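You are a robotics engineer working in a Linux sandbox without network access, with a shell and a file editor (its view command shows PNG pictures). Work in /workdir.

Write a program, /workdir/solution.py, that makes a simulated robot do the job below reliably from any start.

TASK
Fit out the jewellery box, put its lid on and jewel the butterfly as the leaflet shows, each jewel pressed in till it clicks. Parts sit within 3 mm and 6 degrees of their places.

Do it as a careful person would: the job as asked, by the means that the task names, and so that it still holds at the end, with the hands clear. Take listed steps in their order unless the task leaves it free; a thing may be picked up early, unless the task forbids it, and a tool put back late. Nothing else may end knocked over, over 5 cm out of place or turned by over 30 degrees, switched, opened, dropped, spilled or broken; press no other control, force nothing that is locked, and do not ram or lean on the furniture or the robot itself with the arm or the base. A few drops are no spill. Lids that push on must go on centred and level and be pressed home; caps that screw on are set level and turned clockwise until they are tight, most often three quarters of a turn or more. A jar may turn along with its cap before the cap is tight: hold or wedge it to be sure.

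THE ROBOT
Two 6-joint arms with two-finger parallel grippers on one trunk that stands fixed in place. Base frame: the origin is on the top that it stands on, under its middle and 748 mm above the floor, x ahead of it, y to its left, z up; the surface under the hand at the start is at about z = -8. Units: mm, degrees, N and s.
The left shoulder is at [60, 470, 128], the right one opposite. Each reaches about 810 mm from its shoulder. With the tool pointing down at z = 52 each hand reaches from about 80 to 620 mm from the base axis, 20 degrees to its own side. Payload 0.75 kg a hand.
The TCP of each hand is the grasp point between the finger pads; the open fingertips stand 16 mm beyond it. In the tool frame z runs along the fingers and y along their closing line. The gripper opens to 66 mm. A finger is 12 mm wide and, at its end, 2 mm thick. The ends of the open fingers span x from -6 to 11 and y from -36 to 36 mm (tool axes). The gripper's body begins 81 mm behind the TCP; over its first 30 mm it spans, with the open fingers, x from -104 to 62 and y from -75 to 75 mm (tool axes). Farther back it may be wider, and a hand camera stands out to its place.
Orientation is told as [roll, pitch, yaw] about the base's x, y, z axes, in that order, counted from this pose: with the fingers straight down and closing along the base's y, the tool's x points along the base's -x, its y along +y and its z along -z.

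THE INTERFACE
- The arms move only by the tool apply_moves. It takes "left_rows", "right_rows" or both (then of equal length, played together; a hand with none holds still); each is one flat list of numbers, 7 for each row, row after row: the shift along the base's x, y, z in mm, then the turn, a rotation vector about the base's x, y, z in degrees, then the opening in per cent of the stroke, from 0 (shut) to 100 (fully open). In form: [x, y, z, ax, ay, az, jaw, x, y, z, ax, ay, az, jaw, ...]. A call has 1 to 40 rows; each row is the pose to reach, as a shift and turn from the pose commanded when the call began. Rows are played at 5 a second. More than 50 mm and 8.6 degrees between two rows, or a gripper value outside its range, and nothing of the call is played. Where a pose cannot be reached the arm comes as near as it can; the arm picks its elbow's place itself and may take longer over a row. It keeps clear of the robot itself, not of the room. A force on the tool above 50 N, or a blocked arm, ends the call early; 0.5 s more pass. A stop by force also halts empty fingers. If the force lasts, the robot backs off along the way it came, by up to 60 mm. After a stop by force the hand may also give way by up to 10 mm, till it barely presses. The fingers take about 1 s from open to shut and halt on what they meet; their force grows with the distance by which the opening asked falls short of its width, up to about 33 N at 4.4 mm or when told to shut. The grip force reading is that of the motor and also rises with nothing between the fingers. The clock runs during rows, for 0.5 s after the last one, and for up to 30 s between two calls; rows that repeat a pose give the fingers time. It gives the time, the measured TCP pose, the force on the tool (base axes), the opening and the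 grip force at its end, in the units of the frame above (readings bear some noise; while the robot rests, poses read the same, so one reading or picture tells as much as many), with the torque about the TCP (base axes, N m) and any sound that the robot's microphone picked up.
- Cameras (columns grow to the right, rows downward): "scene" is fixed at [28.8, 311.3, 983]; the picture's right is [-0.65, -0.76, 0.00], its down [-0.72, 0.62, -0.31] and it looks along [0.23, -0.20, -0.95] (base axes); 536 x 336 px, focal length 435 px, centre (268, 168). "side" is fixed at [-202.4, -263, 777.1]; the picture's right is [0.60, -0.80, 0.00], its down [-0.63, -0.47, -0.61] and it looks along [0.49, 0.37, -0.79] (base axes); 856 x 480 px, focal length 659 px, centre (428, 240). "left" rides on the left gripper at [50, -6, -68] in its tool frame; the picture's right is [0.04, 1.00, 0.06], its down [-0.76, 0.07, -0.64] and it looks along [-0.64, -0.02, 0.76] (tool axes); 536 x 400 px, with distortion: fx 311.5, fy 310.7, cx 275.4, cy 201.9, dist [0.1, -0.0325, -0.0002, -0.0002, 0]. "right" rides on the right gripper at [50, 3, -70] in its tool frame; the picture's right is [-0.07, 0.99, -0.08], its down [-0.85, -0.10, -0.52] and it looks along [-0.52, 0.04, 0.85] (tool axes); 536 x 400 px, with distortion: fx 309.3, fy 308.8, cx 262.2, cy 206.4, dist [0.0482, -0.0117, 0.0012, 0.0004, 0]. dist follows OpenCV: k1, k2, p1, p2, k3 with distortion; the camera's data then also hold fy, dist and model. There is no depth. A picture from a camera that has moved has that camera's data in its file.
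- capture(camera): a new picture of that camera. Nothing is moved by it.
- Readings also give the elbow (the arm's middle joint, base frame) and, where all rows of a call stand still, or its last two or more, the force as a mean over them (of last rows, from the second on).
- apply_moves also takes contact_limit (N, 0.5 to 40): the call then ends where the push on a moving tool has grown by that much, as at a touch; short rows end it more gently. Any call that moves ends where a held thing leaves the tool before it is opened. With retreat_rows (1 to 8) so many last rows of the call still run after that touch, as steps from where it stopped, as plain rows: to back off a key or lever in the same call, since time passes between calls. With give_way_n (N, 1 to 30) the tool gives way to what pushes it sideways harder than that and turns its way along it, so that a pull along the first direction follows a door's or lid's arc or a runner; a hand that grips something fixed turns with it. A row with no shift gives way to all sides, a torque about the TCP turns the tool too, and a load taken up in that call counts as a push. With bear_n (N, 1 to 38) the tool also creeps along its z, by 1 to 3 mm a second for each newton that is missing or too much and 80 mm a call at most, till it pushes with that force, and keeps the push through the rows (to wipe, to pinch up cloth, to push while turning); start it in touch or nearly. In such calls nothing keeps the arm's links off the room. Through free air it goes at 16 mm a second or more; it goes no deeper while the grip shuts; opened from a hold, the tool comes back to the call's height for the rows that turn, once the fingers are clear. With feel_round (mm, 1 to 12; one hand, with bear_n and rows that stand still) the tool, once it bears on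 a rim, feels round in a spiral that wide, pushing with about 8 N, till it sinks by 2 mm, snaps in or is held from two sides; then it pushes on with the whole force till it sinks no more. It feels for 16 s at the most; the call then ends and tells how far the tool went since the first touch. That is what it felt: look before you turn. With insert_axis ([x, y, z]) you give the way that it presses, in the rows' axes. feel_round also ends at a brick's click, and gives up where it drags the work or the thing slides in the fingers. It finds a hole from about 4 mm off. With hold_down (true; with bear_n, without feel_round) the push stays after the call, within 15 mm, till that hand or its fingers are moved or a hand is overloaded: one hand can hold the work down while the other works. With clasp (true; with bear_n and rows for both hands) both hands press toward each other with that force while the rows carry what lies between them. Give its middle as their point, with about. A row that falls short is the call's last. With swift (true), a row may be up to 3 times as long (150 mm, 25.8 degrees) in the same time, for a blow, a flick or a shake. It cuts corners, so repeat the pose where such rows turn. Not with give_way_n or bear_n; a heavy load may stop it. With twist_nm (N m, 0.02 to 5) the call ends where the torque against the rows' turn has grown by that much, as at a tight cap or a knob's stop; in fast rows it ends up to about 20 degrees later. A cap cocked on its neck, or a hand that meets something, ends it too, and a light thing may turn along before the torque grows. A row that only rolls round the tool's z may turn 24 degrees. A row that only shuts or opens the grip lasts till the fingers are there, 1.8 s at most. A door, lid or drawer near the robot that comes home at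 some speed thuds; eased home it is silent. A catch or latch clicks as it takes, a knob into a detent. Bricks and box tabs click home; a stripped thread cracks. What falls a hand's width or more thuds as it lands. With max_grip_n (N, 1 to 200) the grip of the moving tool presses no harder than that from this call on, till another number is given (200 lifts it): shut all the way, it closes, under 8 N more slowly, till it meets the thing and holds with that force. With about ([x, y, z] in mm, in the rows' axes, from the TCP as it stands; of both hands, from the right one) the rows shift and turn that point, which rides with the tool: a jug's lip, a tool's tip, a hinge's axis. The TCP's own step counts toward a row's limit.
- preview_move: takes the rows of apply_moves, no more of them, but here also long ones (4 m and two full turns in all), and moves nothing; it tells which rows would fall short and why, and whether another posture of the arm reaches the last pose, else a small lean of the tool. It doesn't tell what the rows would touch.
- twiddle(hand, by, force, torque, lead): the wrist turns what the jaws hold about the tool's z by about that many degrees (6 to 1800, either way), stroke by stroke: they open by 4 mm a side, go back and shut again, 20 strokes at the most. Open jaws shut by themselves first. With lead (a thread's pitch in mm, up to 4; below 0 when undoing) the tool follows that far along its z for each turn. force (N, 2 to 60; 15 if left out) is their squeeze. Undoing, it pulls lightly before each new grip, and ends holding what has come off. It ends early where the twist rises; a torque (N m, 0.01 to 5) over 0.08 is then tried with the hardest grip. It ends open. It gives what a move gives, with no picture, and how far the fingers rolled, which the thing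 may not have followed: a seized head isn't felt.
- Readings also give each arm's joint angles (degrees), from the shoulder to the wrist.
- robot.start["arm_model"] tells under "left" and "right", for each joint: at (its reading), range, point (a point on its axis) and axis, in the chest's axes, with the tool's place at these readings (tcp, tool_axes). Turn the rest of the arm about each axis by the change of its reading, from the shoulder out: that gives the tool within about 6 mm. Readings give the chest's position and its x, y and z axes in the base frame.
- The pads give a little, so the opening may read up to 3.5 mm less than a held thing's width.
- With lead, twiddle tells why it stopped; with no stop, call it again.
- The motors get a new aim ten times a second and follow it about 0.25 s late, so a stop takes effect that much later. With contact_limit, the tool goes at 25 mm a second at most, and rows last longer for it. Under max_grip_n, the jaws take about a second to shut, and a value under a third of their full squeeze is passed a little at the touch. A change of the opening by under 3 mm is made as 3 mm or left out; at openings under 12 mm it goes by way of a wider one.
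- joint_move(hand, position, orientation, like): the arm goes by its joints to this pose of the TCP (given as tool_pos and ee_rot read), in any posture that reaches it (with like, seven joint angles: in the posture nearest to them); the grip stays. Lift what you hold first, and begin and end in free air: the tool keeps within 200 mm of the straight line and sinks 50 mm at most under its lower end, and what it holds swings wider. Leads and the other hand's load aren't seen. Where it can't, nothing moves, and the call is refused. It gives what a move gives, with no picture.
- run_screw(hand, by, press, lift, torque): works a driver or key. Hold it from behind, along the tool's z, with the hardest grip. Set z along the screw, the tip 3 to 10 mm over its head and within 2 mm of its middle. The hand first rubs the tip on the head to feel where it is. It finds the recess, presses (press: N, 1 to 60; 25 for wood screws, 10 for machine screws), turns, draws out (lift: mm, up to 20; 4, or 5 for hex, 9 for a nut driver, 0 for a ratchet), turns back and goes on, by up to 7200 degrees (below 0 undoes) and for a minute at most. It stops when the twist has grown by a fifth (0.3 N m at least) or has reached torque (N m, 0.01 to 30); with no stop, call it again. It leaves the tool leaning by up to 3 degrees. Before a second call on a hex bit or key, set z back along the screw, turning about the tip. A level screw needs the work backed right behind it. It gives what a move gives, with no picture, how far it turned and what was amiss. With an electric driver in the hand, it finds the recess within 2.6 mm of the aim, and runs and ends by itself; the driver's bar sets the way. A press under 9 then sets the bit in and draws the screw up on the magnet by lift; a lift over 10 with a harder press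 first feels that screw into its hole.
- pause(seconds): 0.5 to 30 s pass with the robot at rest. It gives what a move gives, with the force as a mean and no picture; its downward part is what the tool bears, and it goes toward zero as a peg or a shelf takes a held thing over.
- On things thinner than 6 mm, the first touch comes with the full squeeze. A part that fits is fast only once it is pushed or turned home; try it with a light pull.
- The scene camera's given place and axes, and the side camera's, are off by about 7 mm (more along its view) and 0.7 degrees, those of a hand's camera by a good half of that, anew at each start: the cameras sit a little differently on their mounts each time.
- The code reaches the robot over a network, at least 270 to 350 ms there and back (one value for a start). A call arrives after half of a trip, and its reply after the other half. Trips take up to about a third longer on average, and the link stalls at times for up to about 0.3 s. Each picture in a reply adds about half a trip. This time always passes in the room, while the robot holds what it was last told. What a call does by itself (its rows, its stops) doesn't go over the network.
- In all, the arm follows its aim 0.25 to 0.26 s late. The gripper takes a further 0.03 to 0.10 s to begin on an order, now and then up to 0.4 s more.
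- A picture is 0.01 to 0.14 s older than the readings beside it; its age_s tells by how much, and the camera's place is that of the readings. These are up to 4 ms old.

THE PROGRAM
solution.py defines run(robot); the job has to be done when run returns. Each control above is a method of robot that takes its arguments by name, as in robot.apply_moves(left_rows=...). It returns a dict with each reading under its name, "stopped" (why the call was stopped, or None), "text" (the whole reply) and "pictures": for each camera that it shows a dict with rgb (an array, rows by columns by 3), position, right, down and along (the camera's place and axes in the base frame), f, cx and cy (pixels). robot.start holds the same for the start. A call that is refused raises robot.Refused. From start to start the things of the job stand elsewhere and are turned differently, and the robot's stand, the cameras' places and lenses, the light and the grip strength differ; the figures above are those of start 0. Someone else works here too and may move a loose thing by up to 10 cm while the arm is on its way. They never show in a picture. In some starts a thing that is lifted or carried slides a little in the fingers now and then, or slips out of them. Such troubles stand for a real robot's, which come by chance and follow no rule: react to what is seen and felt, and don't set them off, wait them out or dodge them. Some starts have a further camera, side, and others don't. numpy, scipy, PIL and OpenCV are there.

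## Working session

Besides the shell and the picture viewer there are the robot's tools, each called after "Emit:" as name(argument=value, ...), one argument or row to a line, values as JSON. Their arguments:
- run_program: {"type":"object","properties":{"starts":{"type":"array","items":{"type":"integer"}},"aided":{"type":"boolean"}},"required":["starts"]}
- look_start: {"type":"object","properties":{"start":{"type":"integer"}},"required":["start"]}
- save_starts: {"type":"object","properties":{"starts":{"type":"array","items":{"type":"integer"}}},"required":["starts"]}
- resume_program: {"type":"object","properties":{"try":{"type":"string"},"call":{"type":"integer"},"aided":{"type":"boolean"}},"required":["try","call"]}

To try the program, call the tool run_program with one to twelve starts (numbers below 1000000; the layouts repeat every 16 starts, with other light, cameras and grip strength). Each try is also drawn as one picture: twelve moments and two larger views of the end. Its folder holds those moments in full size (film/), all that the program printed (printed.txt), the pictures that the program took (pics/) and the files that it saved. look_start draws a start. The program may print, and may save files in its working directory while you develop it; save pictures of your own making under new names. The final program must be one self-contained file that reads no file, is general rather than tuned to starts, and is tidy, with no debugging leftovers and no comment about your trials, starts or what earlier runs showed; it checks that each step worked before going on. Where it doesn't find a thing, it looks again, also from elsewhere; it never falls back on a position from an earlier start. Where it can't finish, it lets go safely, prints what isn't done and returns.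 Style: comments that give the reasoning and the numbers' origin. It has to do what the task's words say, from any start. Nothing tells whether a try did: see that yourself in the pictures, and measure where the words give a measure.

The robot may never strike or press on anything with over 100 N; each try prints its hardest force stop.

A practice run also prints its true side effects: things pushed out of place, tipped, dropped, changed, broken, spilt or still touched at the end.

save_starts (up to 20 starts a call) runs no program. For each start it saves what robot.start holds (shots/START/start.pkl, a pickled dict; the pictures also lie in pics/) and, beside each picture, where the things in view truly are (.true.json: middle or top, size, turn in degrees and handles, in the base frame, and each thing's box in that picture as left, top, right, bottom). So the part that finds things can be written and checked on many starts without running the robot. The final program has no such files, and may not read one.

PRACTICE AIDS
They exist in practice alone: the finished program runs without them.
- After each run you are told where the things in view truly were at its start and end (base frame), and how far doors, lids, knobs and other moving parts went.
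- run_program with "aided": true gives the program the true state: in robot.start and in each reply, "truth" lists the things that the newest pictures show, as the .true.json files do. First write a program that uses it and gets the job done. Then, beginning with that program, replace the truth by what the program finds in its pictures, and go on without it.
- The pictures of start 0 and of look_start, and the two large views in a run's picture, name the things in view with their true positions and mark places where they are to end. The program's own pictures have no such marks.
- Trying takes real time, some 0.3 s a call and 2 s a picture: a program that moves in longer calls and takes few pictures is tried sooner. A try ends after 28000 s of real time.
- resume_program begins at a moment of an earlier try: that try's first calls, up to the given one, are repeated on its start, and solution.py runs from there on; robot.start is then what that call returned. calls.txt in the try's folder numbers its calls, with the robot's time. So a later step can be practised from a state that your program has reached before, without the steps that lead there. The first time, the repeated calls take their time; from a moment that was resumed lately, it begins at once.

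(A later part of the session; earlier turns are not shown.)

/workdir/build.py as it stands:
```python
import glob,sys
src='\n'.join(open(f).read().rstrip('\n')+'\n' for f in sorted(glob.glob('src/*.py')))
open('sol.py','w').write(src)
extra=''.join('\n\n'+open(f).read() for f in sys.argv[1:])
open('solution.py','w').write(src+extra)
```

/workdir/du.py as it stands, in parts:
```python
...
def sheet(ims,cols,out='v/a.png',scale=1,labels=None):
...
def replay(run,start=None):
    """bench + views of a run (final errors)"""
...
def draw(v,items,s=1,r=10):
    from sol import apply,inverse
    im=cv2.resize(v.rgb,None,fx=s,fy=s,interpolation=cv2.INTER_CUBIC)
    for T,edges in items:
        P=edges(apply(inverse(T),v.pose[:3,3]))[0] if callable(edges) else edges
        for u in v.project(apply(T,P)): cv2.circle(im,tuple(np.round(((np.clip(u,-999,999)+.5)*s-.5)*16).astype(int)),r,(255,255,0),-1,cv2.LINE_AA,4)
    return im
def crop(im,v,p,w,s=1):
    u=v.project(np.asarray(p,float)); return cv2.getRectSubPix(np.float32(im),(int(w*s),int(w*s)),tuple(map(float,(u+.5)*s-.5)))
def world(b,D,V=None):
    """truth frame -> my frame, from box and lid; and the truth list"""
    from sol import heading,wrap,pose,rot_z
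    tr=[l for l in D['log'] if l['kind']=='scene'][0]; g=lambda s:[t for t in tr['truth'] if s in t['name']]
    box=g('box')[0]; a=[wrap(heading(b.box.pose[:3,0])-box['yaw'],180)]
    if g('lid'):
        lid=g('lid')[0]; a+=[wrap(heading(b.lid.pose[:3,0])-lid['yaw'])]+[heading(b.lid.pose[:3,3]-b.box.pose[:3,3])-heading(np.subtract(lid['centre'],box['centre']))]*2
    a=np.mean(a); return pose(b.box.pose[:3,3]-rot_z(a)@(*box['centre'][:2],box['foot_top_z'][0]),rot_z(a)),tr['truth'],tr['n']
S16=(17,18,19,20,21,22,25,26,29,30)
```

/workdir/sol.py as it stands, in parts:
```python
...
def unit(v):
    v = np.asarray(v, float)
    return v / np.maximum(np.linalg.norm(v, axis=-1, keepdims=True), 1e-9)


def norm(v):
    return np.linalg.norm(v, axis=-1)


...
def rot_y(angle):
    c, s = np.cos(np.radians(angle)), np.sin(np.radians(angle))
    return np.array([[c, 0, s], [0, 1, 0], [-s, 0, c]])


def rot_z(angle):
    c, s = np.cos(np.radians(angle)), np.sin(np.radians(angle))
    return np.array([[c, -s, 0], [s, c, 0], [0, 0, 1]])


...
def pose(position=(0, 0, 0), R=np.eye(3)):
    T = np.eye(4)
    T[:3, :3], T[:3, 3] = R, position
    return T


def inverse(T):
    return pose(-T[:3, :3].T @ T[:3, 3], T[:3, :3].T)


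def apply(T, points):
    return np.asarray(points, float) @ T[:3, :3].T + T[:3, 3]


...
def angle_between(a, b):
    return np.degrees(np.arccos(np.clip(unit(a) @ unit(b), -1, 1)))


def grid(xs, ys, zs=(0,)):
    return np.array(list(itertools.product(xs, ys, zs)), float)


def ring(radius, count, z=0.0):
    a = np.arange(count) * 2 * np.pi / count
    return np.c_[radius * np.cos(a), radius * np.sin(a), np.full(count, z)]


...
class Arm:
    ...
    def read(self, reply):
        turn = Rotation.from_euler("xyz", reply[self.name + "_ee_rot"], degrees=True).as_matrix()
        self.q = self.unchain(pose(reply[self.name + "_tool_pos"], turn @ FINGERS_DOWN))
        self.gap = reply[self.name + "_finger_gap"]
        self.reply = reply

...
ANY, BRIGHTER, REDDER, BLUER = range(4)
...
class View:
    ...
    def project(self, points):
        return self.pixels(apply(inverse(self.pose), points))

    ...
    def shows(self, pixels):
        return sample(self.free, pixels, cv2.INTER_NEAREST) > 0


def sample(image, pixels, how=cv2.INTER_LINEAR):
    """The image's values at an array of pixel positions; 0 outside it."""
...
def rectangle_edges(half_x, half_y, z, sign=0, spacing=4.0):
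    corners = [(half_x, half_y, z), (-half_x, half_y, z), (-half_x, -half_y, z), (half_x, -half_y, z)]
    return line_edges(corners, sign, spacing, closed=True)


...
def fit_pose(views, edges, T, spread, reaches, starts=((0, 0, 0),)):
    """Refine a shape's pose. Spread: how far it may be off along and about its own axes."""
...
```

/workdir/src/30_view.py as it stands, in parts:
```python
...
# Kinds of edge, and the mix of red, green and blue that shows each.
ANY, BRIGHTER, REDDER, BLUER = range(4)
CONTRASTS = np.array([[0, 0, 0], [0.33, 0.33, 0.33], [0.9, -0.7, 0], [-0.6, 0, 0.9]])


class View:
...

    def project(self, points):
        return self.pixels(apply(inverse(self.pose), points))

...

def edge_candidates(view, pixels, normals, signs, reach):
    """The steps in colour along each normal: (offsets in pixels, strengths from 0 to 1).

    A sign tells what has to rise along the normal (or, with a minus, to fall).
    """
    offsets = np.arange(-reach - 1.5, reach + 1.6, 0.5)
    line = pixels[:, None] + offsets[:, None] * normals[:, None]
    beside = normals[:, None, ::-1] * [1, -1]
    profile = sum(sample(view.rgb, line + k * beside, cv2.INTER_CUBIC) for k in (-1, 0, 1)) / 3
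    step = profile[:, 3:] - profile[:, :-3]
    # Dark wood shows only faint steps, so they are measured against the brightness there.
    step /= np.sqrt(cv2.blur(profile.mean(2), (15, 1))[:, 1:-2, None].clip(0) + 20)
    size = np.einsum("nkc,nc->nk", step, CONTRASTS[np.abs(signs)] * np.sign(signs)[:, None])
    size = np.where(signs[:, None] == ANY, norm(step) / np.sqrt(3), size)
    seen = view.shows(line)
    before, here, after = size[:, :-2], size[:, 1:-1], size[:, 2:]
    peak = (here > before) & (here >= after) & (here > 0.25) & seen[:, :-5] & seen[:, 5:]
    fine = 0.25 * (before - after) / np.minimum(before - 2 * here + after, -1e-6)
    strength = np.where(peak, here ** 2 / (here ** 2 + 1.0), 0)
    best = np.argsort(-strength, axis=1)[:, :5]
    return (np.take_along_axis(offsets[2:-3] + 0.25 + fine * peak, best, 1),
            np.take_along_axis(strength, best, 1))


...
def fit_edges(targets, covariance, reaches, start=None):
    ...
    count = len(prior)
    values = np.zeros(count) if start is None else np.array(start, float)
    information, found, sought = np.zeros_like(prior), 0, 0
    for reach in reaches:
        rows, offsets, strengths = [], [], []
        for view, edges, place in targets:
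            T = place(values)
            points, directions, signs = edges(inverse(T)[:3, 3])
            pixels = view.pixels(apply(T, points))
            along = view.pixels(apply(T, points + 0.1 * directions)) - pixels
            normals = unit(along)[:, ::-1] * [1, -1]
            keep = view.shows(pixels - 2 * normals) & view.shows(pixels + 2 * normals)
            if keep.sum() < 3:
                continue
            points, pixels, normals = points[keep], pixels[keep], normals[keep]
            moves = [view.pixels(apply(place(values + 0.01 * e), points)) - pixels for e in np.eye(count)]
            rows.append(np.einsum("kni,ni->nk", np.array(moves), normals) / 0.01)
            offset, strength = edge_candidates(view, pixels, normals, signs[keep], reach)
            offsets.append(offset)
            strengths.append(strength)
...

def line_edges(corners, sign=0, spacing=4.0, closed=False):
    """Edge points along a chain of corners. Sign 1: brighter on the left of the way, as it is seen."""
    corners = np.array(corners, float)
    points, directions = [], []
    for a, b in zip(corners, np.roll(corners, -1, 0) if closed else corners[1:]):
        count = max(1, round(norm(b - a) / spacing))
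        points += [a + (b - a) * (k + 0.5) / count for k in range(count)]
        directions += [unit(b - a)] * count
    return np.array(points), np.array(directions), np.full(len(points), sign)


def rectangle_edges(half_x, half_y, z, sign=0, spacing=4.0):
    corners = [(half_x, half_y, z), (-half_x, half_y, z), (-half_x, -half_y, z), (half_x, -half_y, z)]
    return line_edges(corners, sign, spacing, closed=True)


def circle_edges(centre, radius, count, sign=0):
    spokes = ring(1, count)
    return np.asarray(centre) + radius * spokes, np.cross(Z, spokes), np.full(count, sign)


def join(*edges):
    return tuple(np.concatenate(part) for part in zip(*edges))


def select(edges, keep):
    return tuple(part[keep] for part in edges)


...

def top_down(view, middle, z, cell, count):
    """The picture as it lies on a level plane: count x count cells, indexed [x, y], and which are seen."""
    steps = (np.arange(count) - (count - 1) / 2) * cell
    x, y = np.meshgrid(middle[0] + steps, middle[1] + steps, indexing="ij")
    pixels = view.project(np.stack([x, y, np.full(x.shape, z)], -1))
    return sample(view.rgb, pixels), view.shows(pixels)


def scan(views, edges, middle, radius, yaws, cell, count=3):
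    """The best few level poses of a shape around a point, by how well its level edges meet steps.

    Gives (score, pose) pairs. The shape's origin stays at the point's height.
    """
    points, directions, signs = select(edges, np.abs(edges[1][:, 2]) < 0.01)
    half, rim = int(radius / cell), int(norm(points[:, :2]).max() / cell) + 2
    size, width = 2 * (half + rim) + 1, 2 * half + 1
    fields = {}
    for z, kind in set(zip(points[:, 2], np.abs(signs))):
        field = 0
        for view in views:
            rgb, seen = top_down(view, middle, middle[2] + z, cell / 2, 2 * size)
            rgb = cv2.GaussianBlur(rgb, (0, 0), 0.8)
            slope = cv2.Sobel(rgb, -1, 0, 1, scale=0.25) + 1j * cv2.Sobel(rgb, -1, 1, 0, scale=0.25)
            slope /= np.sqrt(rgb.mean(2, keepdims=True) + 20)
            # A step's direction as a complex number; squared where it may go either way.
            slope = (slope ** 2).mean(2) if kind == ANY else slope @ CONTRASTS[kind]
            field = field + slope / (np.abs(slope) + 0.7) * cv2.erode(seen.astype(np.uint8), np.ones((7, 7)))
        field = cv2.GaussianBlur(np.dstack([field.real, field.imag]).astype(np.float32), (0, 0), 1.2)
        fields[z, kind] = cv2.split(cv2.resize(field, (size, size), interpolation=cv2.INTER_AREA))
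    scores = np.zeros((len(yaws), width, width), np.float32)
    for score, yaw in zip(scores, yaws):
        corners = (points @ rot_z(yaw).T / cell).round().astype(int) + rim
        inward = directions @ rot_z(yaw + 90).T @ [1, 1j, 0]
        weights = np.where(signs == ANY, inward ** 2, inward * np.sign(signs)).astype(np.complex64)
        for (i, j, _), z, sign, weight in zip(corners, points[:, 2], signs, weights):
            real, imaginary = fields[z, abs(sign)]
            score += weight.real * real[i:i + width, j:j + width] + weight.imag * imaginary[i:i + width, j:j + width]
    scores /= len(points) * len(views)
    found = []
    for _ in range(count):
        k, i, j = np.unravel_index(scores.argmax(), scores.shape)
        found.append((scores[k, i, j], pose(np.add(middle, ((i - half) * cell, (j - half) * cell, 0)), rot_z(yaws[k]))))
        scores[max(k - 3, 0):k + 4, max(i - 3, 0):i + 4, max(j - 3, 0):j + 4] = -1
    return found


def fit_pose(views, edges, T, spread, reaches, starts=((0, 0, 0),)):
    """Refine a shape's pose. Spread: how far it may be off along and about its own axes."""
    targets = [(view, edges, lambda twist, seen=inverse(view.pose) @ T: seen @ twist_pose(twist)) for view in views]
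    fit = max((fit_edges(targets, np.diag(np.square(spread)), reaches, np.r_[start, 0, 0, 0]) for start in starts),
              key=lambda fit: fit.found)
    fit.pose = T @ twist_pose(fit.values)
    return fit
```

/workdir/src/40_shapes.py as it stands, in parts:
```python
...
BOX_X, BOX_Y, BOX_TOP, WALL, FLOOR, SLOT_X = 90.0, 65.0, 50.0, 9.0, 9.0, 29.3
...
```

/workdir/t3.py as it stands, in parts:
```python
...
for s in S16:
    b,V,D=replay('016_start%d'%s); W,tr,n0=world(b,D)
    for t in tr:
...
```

View /workdir/v/a.png

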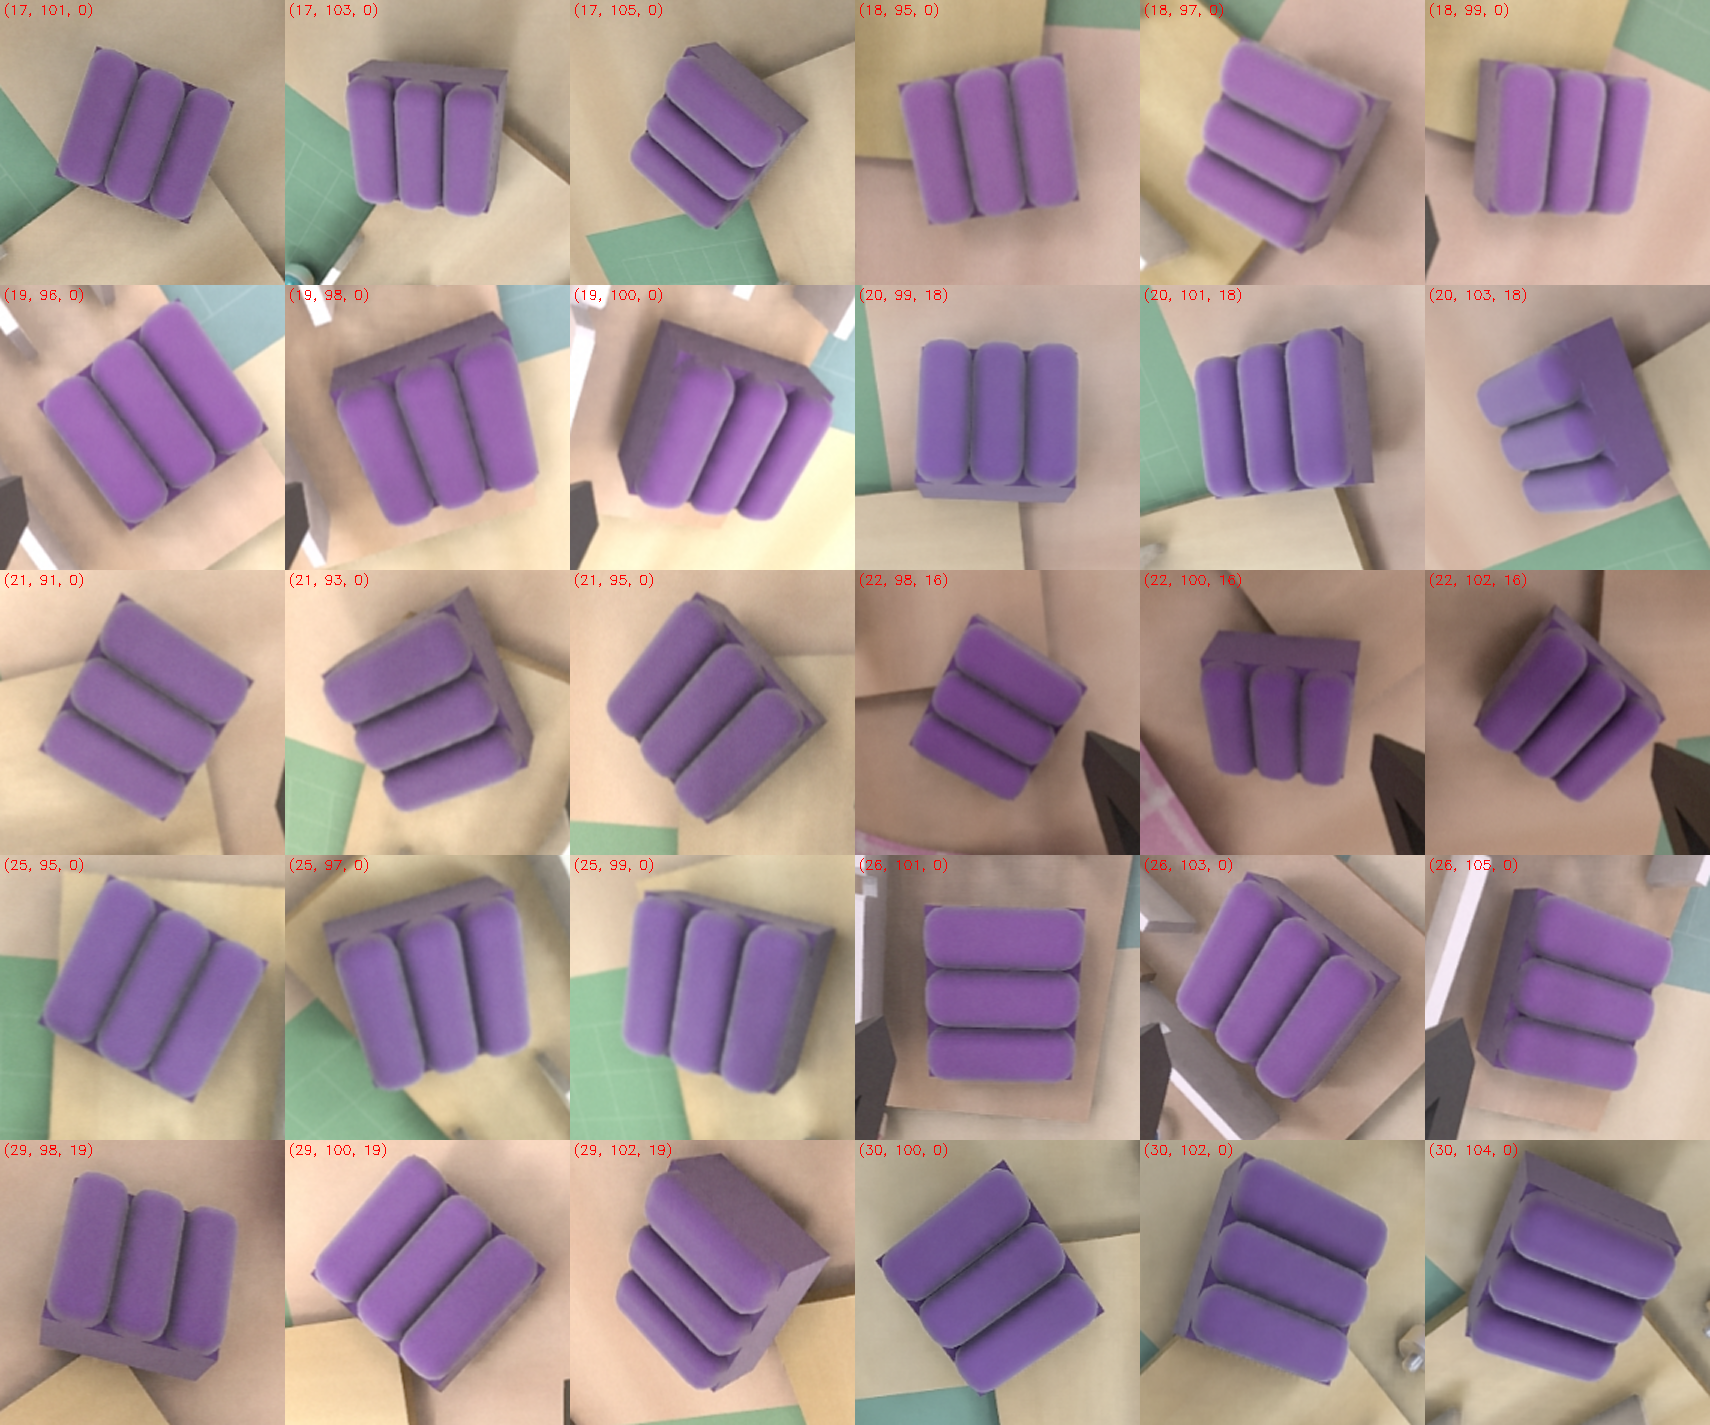

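```bash
cd /workdir && export OMP_NUM_THREADS=1 && cat > t6.py <<'E'
from du import *; from sol import *; import sys
ims=[];L=[]
for s in (17,22,29):
    b,V,D=replay('016_start%d'%s); W,tr,n0=world(b,D)
    for t in [t for t in tr if 'divider' in t['name']][:2]:
        T=W@pose(t['centre'],rot_z(t['yaw'])); vs=[v for v in V.values() if v.n>n0]; h=t['size'][0]/2
        f=fit_pose(vs,lambda e:rectangle_edges(h,2,14,BRIGHTER,2),T,(3,3,3,.1,1,2),(6,4,2,2)); T=f.pose; print(f.values,f.share)
        xs=np.arange(-85,85,.1)
        def pic(v,P): u=v.project(apply(T,P)); return sample(v.rgb,u,cv2.INTER_CUBIC),v.shows(u).mean()
        P=np.stack(np.broadcast_arrays(xs[None],np.arange(-5,5,.1)[:,None],14),-1)
        e=lambda v:apply(inverse(T),v.pose[:3,3])
        v=max(vs,key=lambda v:pic(v,P)[1]**4*e(v)[2]/norm(e(v))**2); ims.append(pic(v,P)[0])
        side=lambda v:np.stack(np.broadcast_arrays(xs[None],2*np.sign(e(v)[1]),np.arange(17,-17,-.2)[:,None]),-1)
        v=max(vs,key=lambda v:pic(v,side(v))[1]**2*abs(e(v)[1])/norm(e(v))**2); ims[-1]=np.vstack([ims[-1],pic(v,side(v))[0]])
sheet(ims,1)
E
python3 t6.py
```

```text
[ 0.24  0.42  0.51 -0.02  0.09 -0.47] 0.9065141720537047
[ 0.21  0.44  0.6  -0.03  0.14 -0.27] 0.9900596421471173
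[ 0.36  0.46  1.63 -0.   -0.19 -0.28] 0.8055130168453293
[ 0.38  0.01  1.44 -0.02  0.55 -0.68] 0.8187565858798735
[-0.41 -0.8  -0.97 -0.01  0.02 -0.1 ] 0.9705654531371031
[ 0.23 -0.74 -0.86 -0.01 -0.08 -0.09] 0.99457111834962
```

View /workdir/v/a.png

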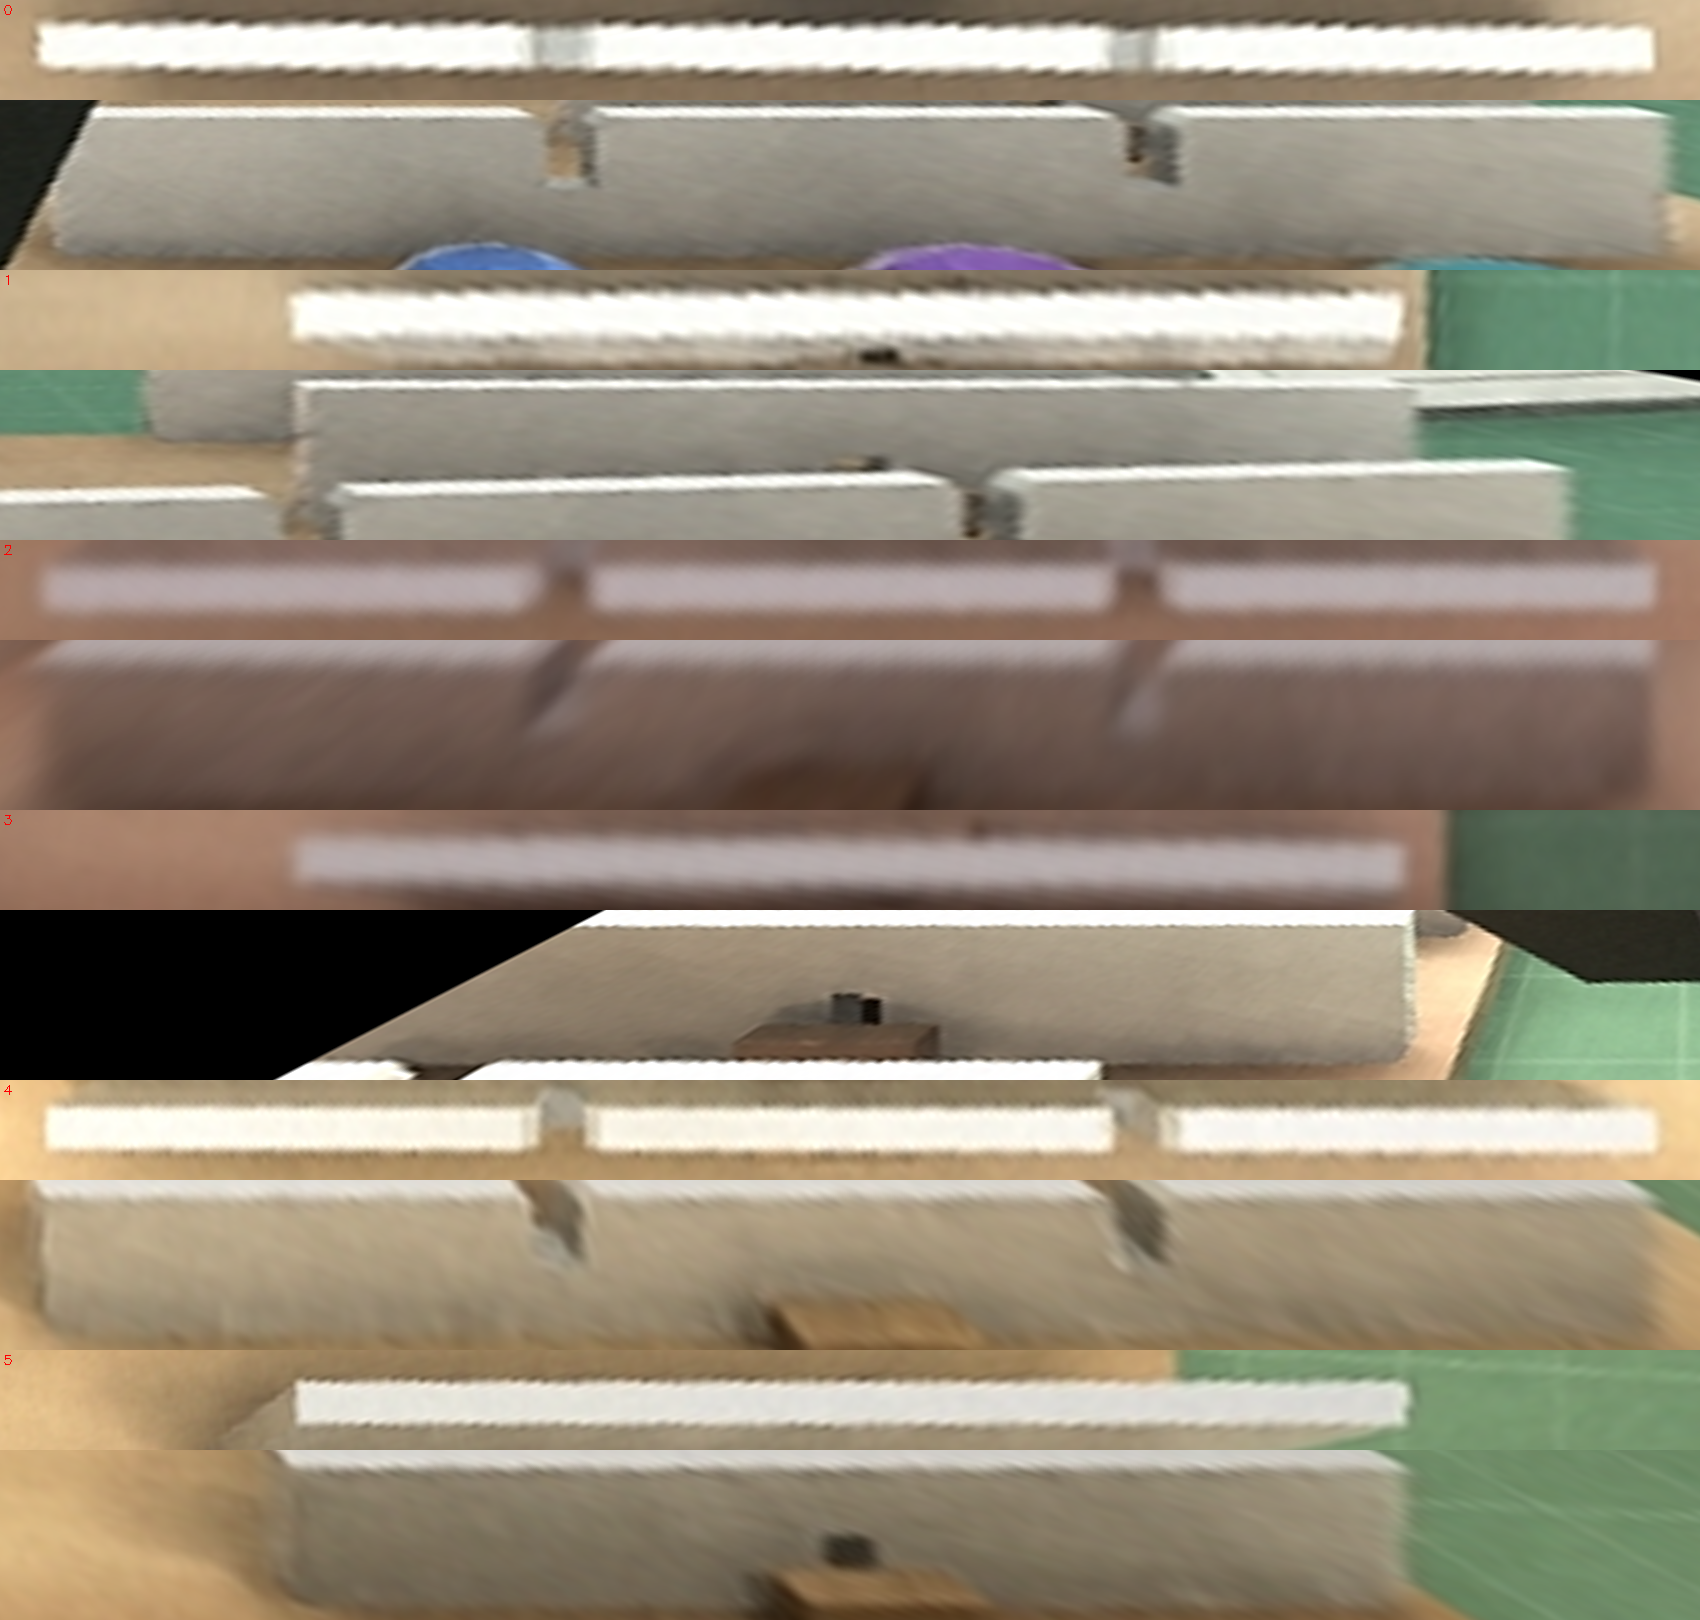

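```bash
cd /workdir && export OMP_NUM_THREADS=1
python3 - <<'E'
s=open('src/30_view.py').read()
s=s.replace('''ANY, BRIGHTER, REDDER, BLUER = range(4)
CONTRASTS = np.array([[0, 0, 0], [0.33, 0.33, 0.33], [0.9, -0.7, 0], [-0.6, 0, 0.9]])
''','''ANY, BRIGHTER, REDDER, PINK, PURPLE, BLUE, TEAL = range(7)
CONTRASTS = np.array([[0, 0, 0], [0.33, 0.33, 0.33], [0.9, -0.7, 0],
                      [0.89, -1.34, 0.45], [0.5, -1.37, 0.87], [-0.64, -0.13, 0.77], [-1, 1, 0]], np.float32)
''')
s=s.replace('''def edge_candidates(''','''def clear_step(rgb, kind):
    """How large a step has to be to count as clear: dark wood shows only faint ones, and hues go by ratios."""
    return np.where(kind >= PINK, (rgb + 20) / 8, np.sqrt(rgb.mean(-1, keepdims=True) + 20))


def slopes(rgb, seen, kind, blur):
    """A map of the steps: vectors of a length up to 1, across each. Where it may go either way, angles count twice."""
    rgb = cv2.GaussianBlur(rgb, (0, 0), 0.8)
    slope = cv2.Sobel(rgb, -1, 1, 0, scale=0.25) + 1j * cv2.Sobel(rgb, -1, 0, 1, scale=0.25)
    slope /= clear_step(rgb, kind)
    slope = (slope ** 2).mean(2) if kind == ANY else slope @ CONTRASTS[kind]
    slope *= cv2.erode(seen.astype(np.uint8), np.ones((7, 7))) / (np.abs(slope) + 0.7)
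    return cv2.GaussianBlur(np.dstack([slope.real, slope.imag]).astype(np.float32), (0, 0), blur)


def wanted_slopes(normals, signs):
    """What that map has to show at edges with these normals."""
    way = normals @ [1, 1j]
    way = np.where(signs == ANY, way ** 2, way * np.sign(signs))
    return np.c_[way.real, way.imag].astype(np.float32)


def edge_candidates(''')
s=s.replace('''    # Dark wood shows only faint steps, so they are measured against the brightness there.
    step /= np.sqrt(cv2.blur(profile.mean(2), (15, 1))[:, 1:-2, None].clip(0) + 20)
''','''    step /= clear_step(cv2.blur(profile, (15, 1))[:, 1:-2].clip(0), np.abs(signs)[:, None, None])
''')
s=s.replace('''            pixels = view.pixels(apply(T, points))
            along = view.pixels(apply(T, points + 0.1 * directions)) - pixels
            normals = unit(along)[:, ::-1] * [1, -1]
''','''            pixels, normals = view.trace(T, points, directions)
''')
s=s.replace('''    def project(self, points):''','''    def trace(self, T, points, directions):
        """The pixels of edge points of a shape at this pose in the camera's frame, and the normals to their left."""
        pixels = self.pixels(apply(T, points))
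        return pixels, unit(self.pixels(apply(T, points + 0.1 * directions)) - pixels)[:, ::-1] * [1, -1]

    def project(self, points):''')
a=s.index('def line_edges'); b=s.index('def rectangle_edges')
s=s[:a]+'''def line_edges(corners, sign=ANY, spacing=4.0, closed=False):
    """Edge points along a chain of corners. The sign tells what is more on the left of the way, as it is seen."""
    corners = np.array(corners, float)
    sides = np.diff(np.vstack([corners, corners[:closed]]), axis=0)
    ends = np.round(np.cumsum(norm(sides)) / spacing).astype(int)
    counts = np.diff(ends, prepend=0)
    side = np.repeat(np.arange(len(sides)), counts)
    shares = 1 - (ends[side] - np.arange(len(side)) - 0.5) / counts[side]
    return corners[side] + sides[side] * shares[:, None], unit(sides)[side], np.full(len(side), sign)


'''+s[b:]
s=s.replace('sign=0','sign=ANY')
s=s.replace('''def top_down(''','''class Outline:
    """The outline of a convex body, given by points on it, as an eye sees it."""

    def __init__(self, points, eye):
        right = unit(np.cross(Z + 1e-4 * X, eye))
        self.eye, self.axes = eye, np.c_[right, np.cross(unit(eye), right), -unit(eye)]
        self.corners = points[cv2.convexHull(self.flat(points).astype(np.float32), returnPoints=False)[:, 0]]

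    def flat(self, points):
        seen = (points - self.eye) @ self.axes
        return seen[:, :2] / seen[:, 2:] * norm(self.eye)

    def edges(self, sign, spacing):
        return line_edges(self.corners, sign, spacing, closed=True)

    def covers(self, edges):
        corners = self.flat(self.corners)
        inward = unit(np.roll(corners, -1, 0) - corners)[:, ::-1] * [-1, 1]
        return (self.flat(edges[0]) @ inward.T - (corners * inward).sum(1) > -0.01).all(1)


def top_down(''')
a=s.index('    fields = {}\n'); b=s.index('    scores /= len(points)')
s=s[:a]+'''    fields = {}
    for z, kind in set(zip(points[:, 2], np.abs(signs))):
        flat = [top_down(view, middle, middle[2] + z, cell / 2, 2 * size) for view in views]
        field = sum(slopes(rgb, seen, kind, 1.2) for rgb, seen in flat) / (sum(seen for _, seen in flat) + 1)[..., None]
        fields[z, kind] = cv2.split(cv2.resize(field.astype(np.float32), (size, size), interpolation=cv2.INTER_AREA))
    scores = np.zeros((len(yaws), width, width), np.float32)
    for score, yaw in zip(scores, yaws):
        corners = (points @ rot_z(yaw).T / cell).round().astype(int) + rim
        wanted = wanted_slopes((directions @ rot_z(yaw + 90).T)[:, [1, 0]], signs)
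        for (i, j, _), z, sign, weights in zip(corners, points[:, 2], signs, wanted):
            for weight, field in zip(weights, fields[z, abs(sign)]):
                score += weight * field[i:i + width, j:j + width]
'''+s[b:]
s=s.replace('scores /= len(points) * len(views)','scores /= len(points)')
s=s.replace('''def fit_pose(''','''def match(views, edges, turns, places, blur):
    """For a small shape that may lie any way up: each turn at its best place, the best first."""
    middle, scores = places.mean(0), np.zeros((len(turns), len(places)))
    for view in views:
        fields, shifts = {}, (view.project(places) - view.project(middle))[:, None]
        for score, R in zip(scores, turns):
            T = inverse(view.pose) @ pose(middle, R)
            points, directions, signs = edges(inverse(T)[:3, 3])
            pixels, normals = view.trace(T, points, directions)
            wanted = wanted_slopes(normals, signs)
            for kind in set(np.abs(signs)):
                if kind not in fields:
                    fields[kind] = slopes(view.rgb, view.free, kind, blur * view.focal[0] / norm(T[:3, 3]))
                these = np.abs(signs) == kind
                score += np.einsum("pek,ek->p", sample(fields[kind], pixels[these] + shifts), wanted[these])
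            score -= 0.1 * view.shows(pixels).sum()            # or else the turn with the most edges wins
    return [pose(places[scores[k].argmax()], turns[k]) for k in np.argsort(-scores.max(1))]


def fit_pose(''')
open('src/30_view.py','w').write(s)
s=open('src/40_shapes.py').read()
s+='''

# The loose parts have their origins in their middles.
DIVIDER_HALF, DIVIDER_TOP = 2.0, 14.0
PAD_HALVES = np.array([22.5, 25.0, 15.5])
PAD_BLOCK = grid((-22.5, 22.5), (-25, 25), (-15.5, 4.5))
BALL = np.vstack([ring(np.cos(a), 16, np.sin(a)) for a in np.radians([0, 22, 45, 68, 90])])
PAD_ROLLS = [np.vstack([BALL * 8.1 + (x, y, 7.4) for x in (-14.4, 14.4)]) for y in (-16.7, 0, 16.7)]
# A jewel's origin is in the middle of its metal bezel; the peg is under that and the coloured crown on top.
BEZEL, PEG_RADIUS, PEG_END = 4.5, 3.0, 10.5
SMALL, LARGE = 9.0, 12.0


def divider_edges(half):
    """The light top face of a divider; that of the long one is parted by its notches."""
    ends = [-half, half] if half < 70 else [-half, -SLOT_X - 3, -SLOT_X + 3, SLOT_X - 3, SLOT_X + 3, half]
    edges = []
    for a, b in np.reshape(ends, (-1, 2)):
        corners = np.array([(a, -1, 1), (b, -1, 1), (b, 1, 1), (a, 1, 1), (a, -1, 1)]) * (1, DIVIDER_HALF, DIVIDER_TOP)
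        # Only the short ends tell where it is along its length, so their points lie closer.
        edges += [line_edges(corners[k:k + 2], BRIGHTER, 0.7 if k % 2 else 4) for k in range(4)]
    return join(*edges)


def pad_edges(eye):
    block, *rolls = bodies = [Outline(points, eye) for points in [PAD_BLOCK] + PAD_ROLLS]
    edges = []
    for body in bodies:
        rim = body.edges(PURPLE, 2.5)
        others = [other for other in bodies if other is not body]
        inner = np.any([other.covers(rim) for other in others], 0)
        edges.append(select(rim, ~inner))
        if body is not block and eye[2] > 0:
            # A roll stands out light against the groove behind it.
            hidden = [other.covers(rim) for other in others[1:]
                      if norm(other.corners.mean(0) - eye) < norm(body.corners.mean(0) - eye)]
            grooves = np.any([other.covers((rim[0] * 1.0 + (rim[0] - body.corners.mean(0)) * 0.1,)) for other in others[1:]], 0)
            edges.append(select(body.edges(BRIGHTER, 2.5), grooves & ~np.any(hidden, 0)))
    return join(*edges)


def jewel_edges(radius, colour, eye):
    stone = radius - 0.7
    crown = Outline(np.vstack([ring(stone, 32, BEZEL), ring(0.8 * stone, 16, BEZEL + 0.29 * radius),
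                               ring(0.42 * stone, 8, BEZEL + 0.5 * radius)]), eye)
    bezel = Outline(np.vstack([ring(radius, 32, BEZEL), ring(radius, 32, -BEZEL)]), eye)
    peg = Outline(np.vstack([ring(PEG_RADIUS, 16, -BEZEL), ring(PEG_RADIUS, 16, 1 - PEG_END),
                             ring(PEG_RADIUS - 1, 8, -PEG_END)]), eye)
    top, middle, bottom = crown.edges(colour, 1.2), bezel.edges(ANY, 2.2), peg.edges(ANY, 1.8)
    if eye[2] > BEZEL:
        return join(top, select(middle, ~crown.covers(middle) & (middle[0][:, 2] < BEZEL - 0.1)),
                    select(bottom, ~bezel.covers(bottom)))
    girdle, back = circle_edges(Z * BEZEL, radius, 48, colour), circle_edges(-Z * BEZEL, radius, 48)
    return join(select(top, ~bezel.covers(top)), select(girdle, crown.covers(girdle) & (girdle[0][:, :2] @ eye[:2] > 0)),
                select(middle, (np.abs(middle[0][:, 2]) < BEZEL - 0.1)), select(back, ~peg.covers(back)), bottom)
'''
open('src/40_shapes.py','w').write(s)
E
python3 build.py; cat > t7.py <<'E'
from du import *; from sol import *; import sys,time
from functools import partial
COL=dict(pink=PINK,purple=PURPLE,blue=BLUE,teal=TEAL)
TURNS=[np.eye(3),rot_y(180)]+[rot_z(y)@rot_y(t) for t in (38,65,93) for y in range(0,360,20)]
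ims=[];L=[];rng=np.random.default_rng(0)
for s in S16:
    b,V,D=replay('016_start%d'%s); W,tr,n0=world(b,D)
    for t in tr:
        if t['name'].endswith('jewel'):
            p=apply(W,t['centre']); vs=[v for v in V.values() if v.n>n0+12 and norm(v.project(p)-(268,135))<25]
            if len(vs)<2: continue
            t0=time.time(); c=COL[t['name'].split()[1]]; R=SMALL if 'small' in t['name'] else LARGE; out=[]
            for r in (SMALL,LARGE):
                e=partial(jewel_edges,r,c); g=np.arange(-9,9.1,1.5)
                Ts=match(vs,e,TURNS,grid(g,g,(9,11,13,15.5))+(*(p[:2]+rng.uniform(-4,4,2)),b.table),.6)
                out+=[(fit_pose(vs,e,T,(3,3,3,10,10,.1),(5,3,2,2)),r,e,k) for k,T in enumerate(Ts[:4])]
            sc=lambda o:o[0].found*(1-.45/max(o[0].share,.01)); out.sort(key=sc,reverse=True); f,r,e,k=out[0]
            print(s,t['name'],t['tilt'],'->',r==R,k,'tilt %.0f'%angle_between(f.pose[:3,2],Z),f.pose[:3,3]-(*p[:2],b.table),'%.2f'%f.share,f.found,'other size %.2f'%max(o[0].share for o in out if o[1]!=r),'%.1fs'%(time.time()-t0))
            if t['tilt']>3 or len(ims)%6: 
                for v in vs[:3]: ims.append(crop(draw(v,[(f.pose,e)],3,14),v,p,90,3)); L.append((s,v.n))
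sheet(ims[:36],6,labels=L)
E
python3 t7.py
```

```text
17 small blue jewel 0 -> True 3 tilt 171 [ 0.28 -0.39 10.9 ] 0.88 126 other size 0.48 0.6s
17 large purple jewel 38 -> True 0 tilt 42 [ 0.15  0.68 10.97] 0.83 213 other size 0.59 0.8s
18 large teal jewel 0 -> True 0 tilt 168 [ 0.94 -0.31  9.82] 0.73 105 other size 0.58 0.5s
18 small blue jewel 93 -> True 0 tilt 97 [-1.68  0.12  8.85] 0.75 197 other size 0.26 0.8s
18 small teal jewel 0 -> True 0 tilt 169 [-1.16  0.64 16.83] 0.71 102 other size 0.39 0.5s
19 large teal jewel 0 -> True 3 tilt 11 [ 2.59 -1.79 14.53] 0.76 124 other size 0.55 0.5s
19 small blue jewel 0 -> True 0 tilt 174 [ 3.08 -0.23 16.8 ] 0.85 122 other size 0.41 0.5s
19 small teal jewel 0 -> True 1 tilt 169 [ 3.2  -1.19 15.03] 0.79 114 other size 0.35 0.5s
20 large purple jewel 0 -> True 0 tilt 7 [ 1.23 -0.23 15.3 ] 0.62 97 other size 0.56 0.6s
21 small pink jewel 0 -> True 1 tilt 172 [-0.25 -0.   15.11] 0.76 109 other size 0.34 0.6s
21 large purple jewel 0 -> True 0 tilt 5 [-1.15  0.5  15.16] 0.71 110 other size 0.57 0.6s
22 small pink jewel 0 -> True 1 tilt 173 [ 0.8   0.64 10.88] 0.86 124 other size 0.49 0.6s
22 small blue jewel 93 -> True 0 tilt 97 [ 0.41 -0.11 10.32] 0.70 210 other size 0.33 0.8s
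22 large purple jewel 180 -> True 0 tilt 175 [ 0.19  0.43 11.44] 0.82 171 other size 0.37 0.8s
22 small teal jewel 0 -> True 0 tilt 170 [-0.05 -0.17 11.14] 0.90 129 other size 0.38 0.6s
25 small pink jewel 180 -> True 0 tilt 178 [-2.31  0.75  9.32] 0.76 158 other size 0.36 0.9s
25 small blue jewel 0 -> True 2 tilt 9 [-1.45 -0.12 17.52] 0.80 103 other size 0.36 0.6s
25 small teal jewel 0 -> True 3 tilt 14 [ 0.27 -0.44 15.16] 0.77 96 other size 0.37 0.6s
26 large teal jewel 0 -> True 3 tilt 15 [ 1.72 -1.15 10.15] 0.74 119 other size 0.62 0.6s
26 small pink jewel 44 -> True 1 tilt 44 [ 1.57 -0.59 10.58] 0.98 198 other size 0.36 0.8s
26 small blue jewel 0 -> True 0 tilt 1 [ 2.54 -0.01 17.11] 0.88 113 other size 0.36 0.5s
26 small teal jewel 0 -> True 0 tilt 171 [ 2.52  0.1  16.12] 0.76 109 other size 0.36 0.6s
30 large teal jewel 0 -> True 0 tilt 7 [-1.2   0.99 16.06] 0.77 112 other size 0.58 0.6s
30 small blue jewel 0 -> True 3 tilt 3 [-0.53  2.18 15.48] 0.91 113 other size 0.39 0.5s
30 small blue jewel 93 -> True 2 tilt 94 [-0.38  0.59  9.53] 0.74 219 other size 0.26 0.8s
30 large purple jewel 33 -> True 2 tilt 35 [-0.3   1.24  9.99] 0.81 202 other size 0.59 0.9s
```

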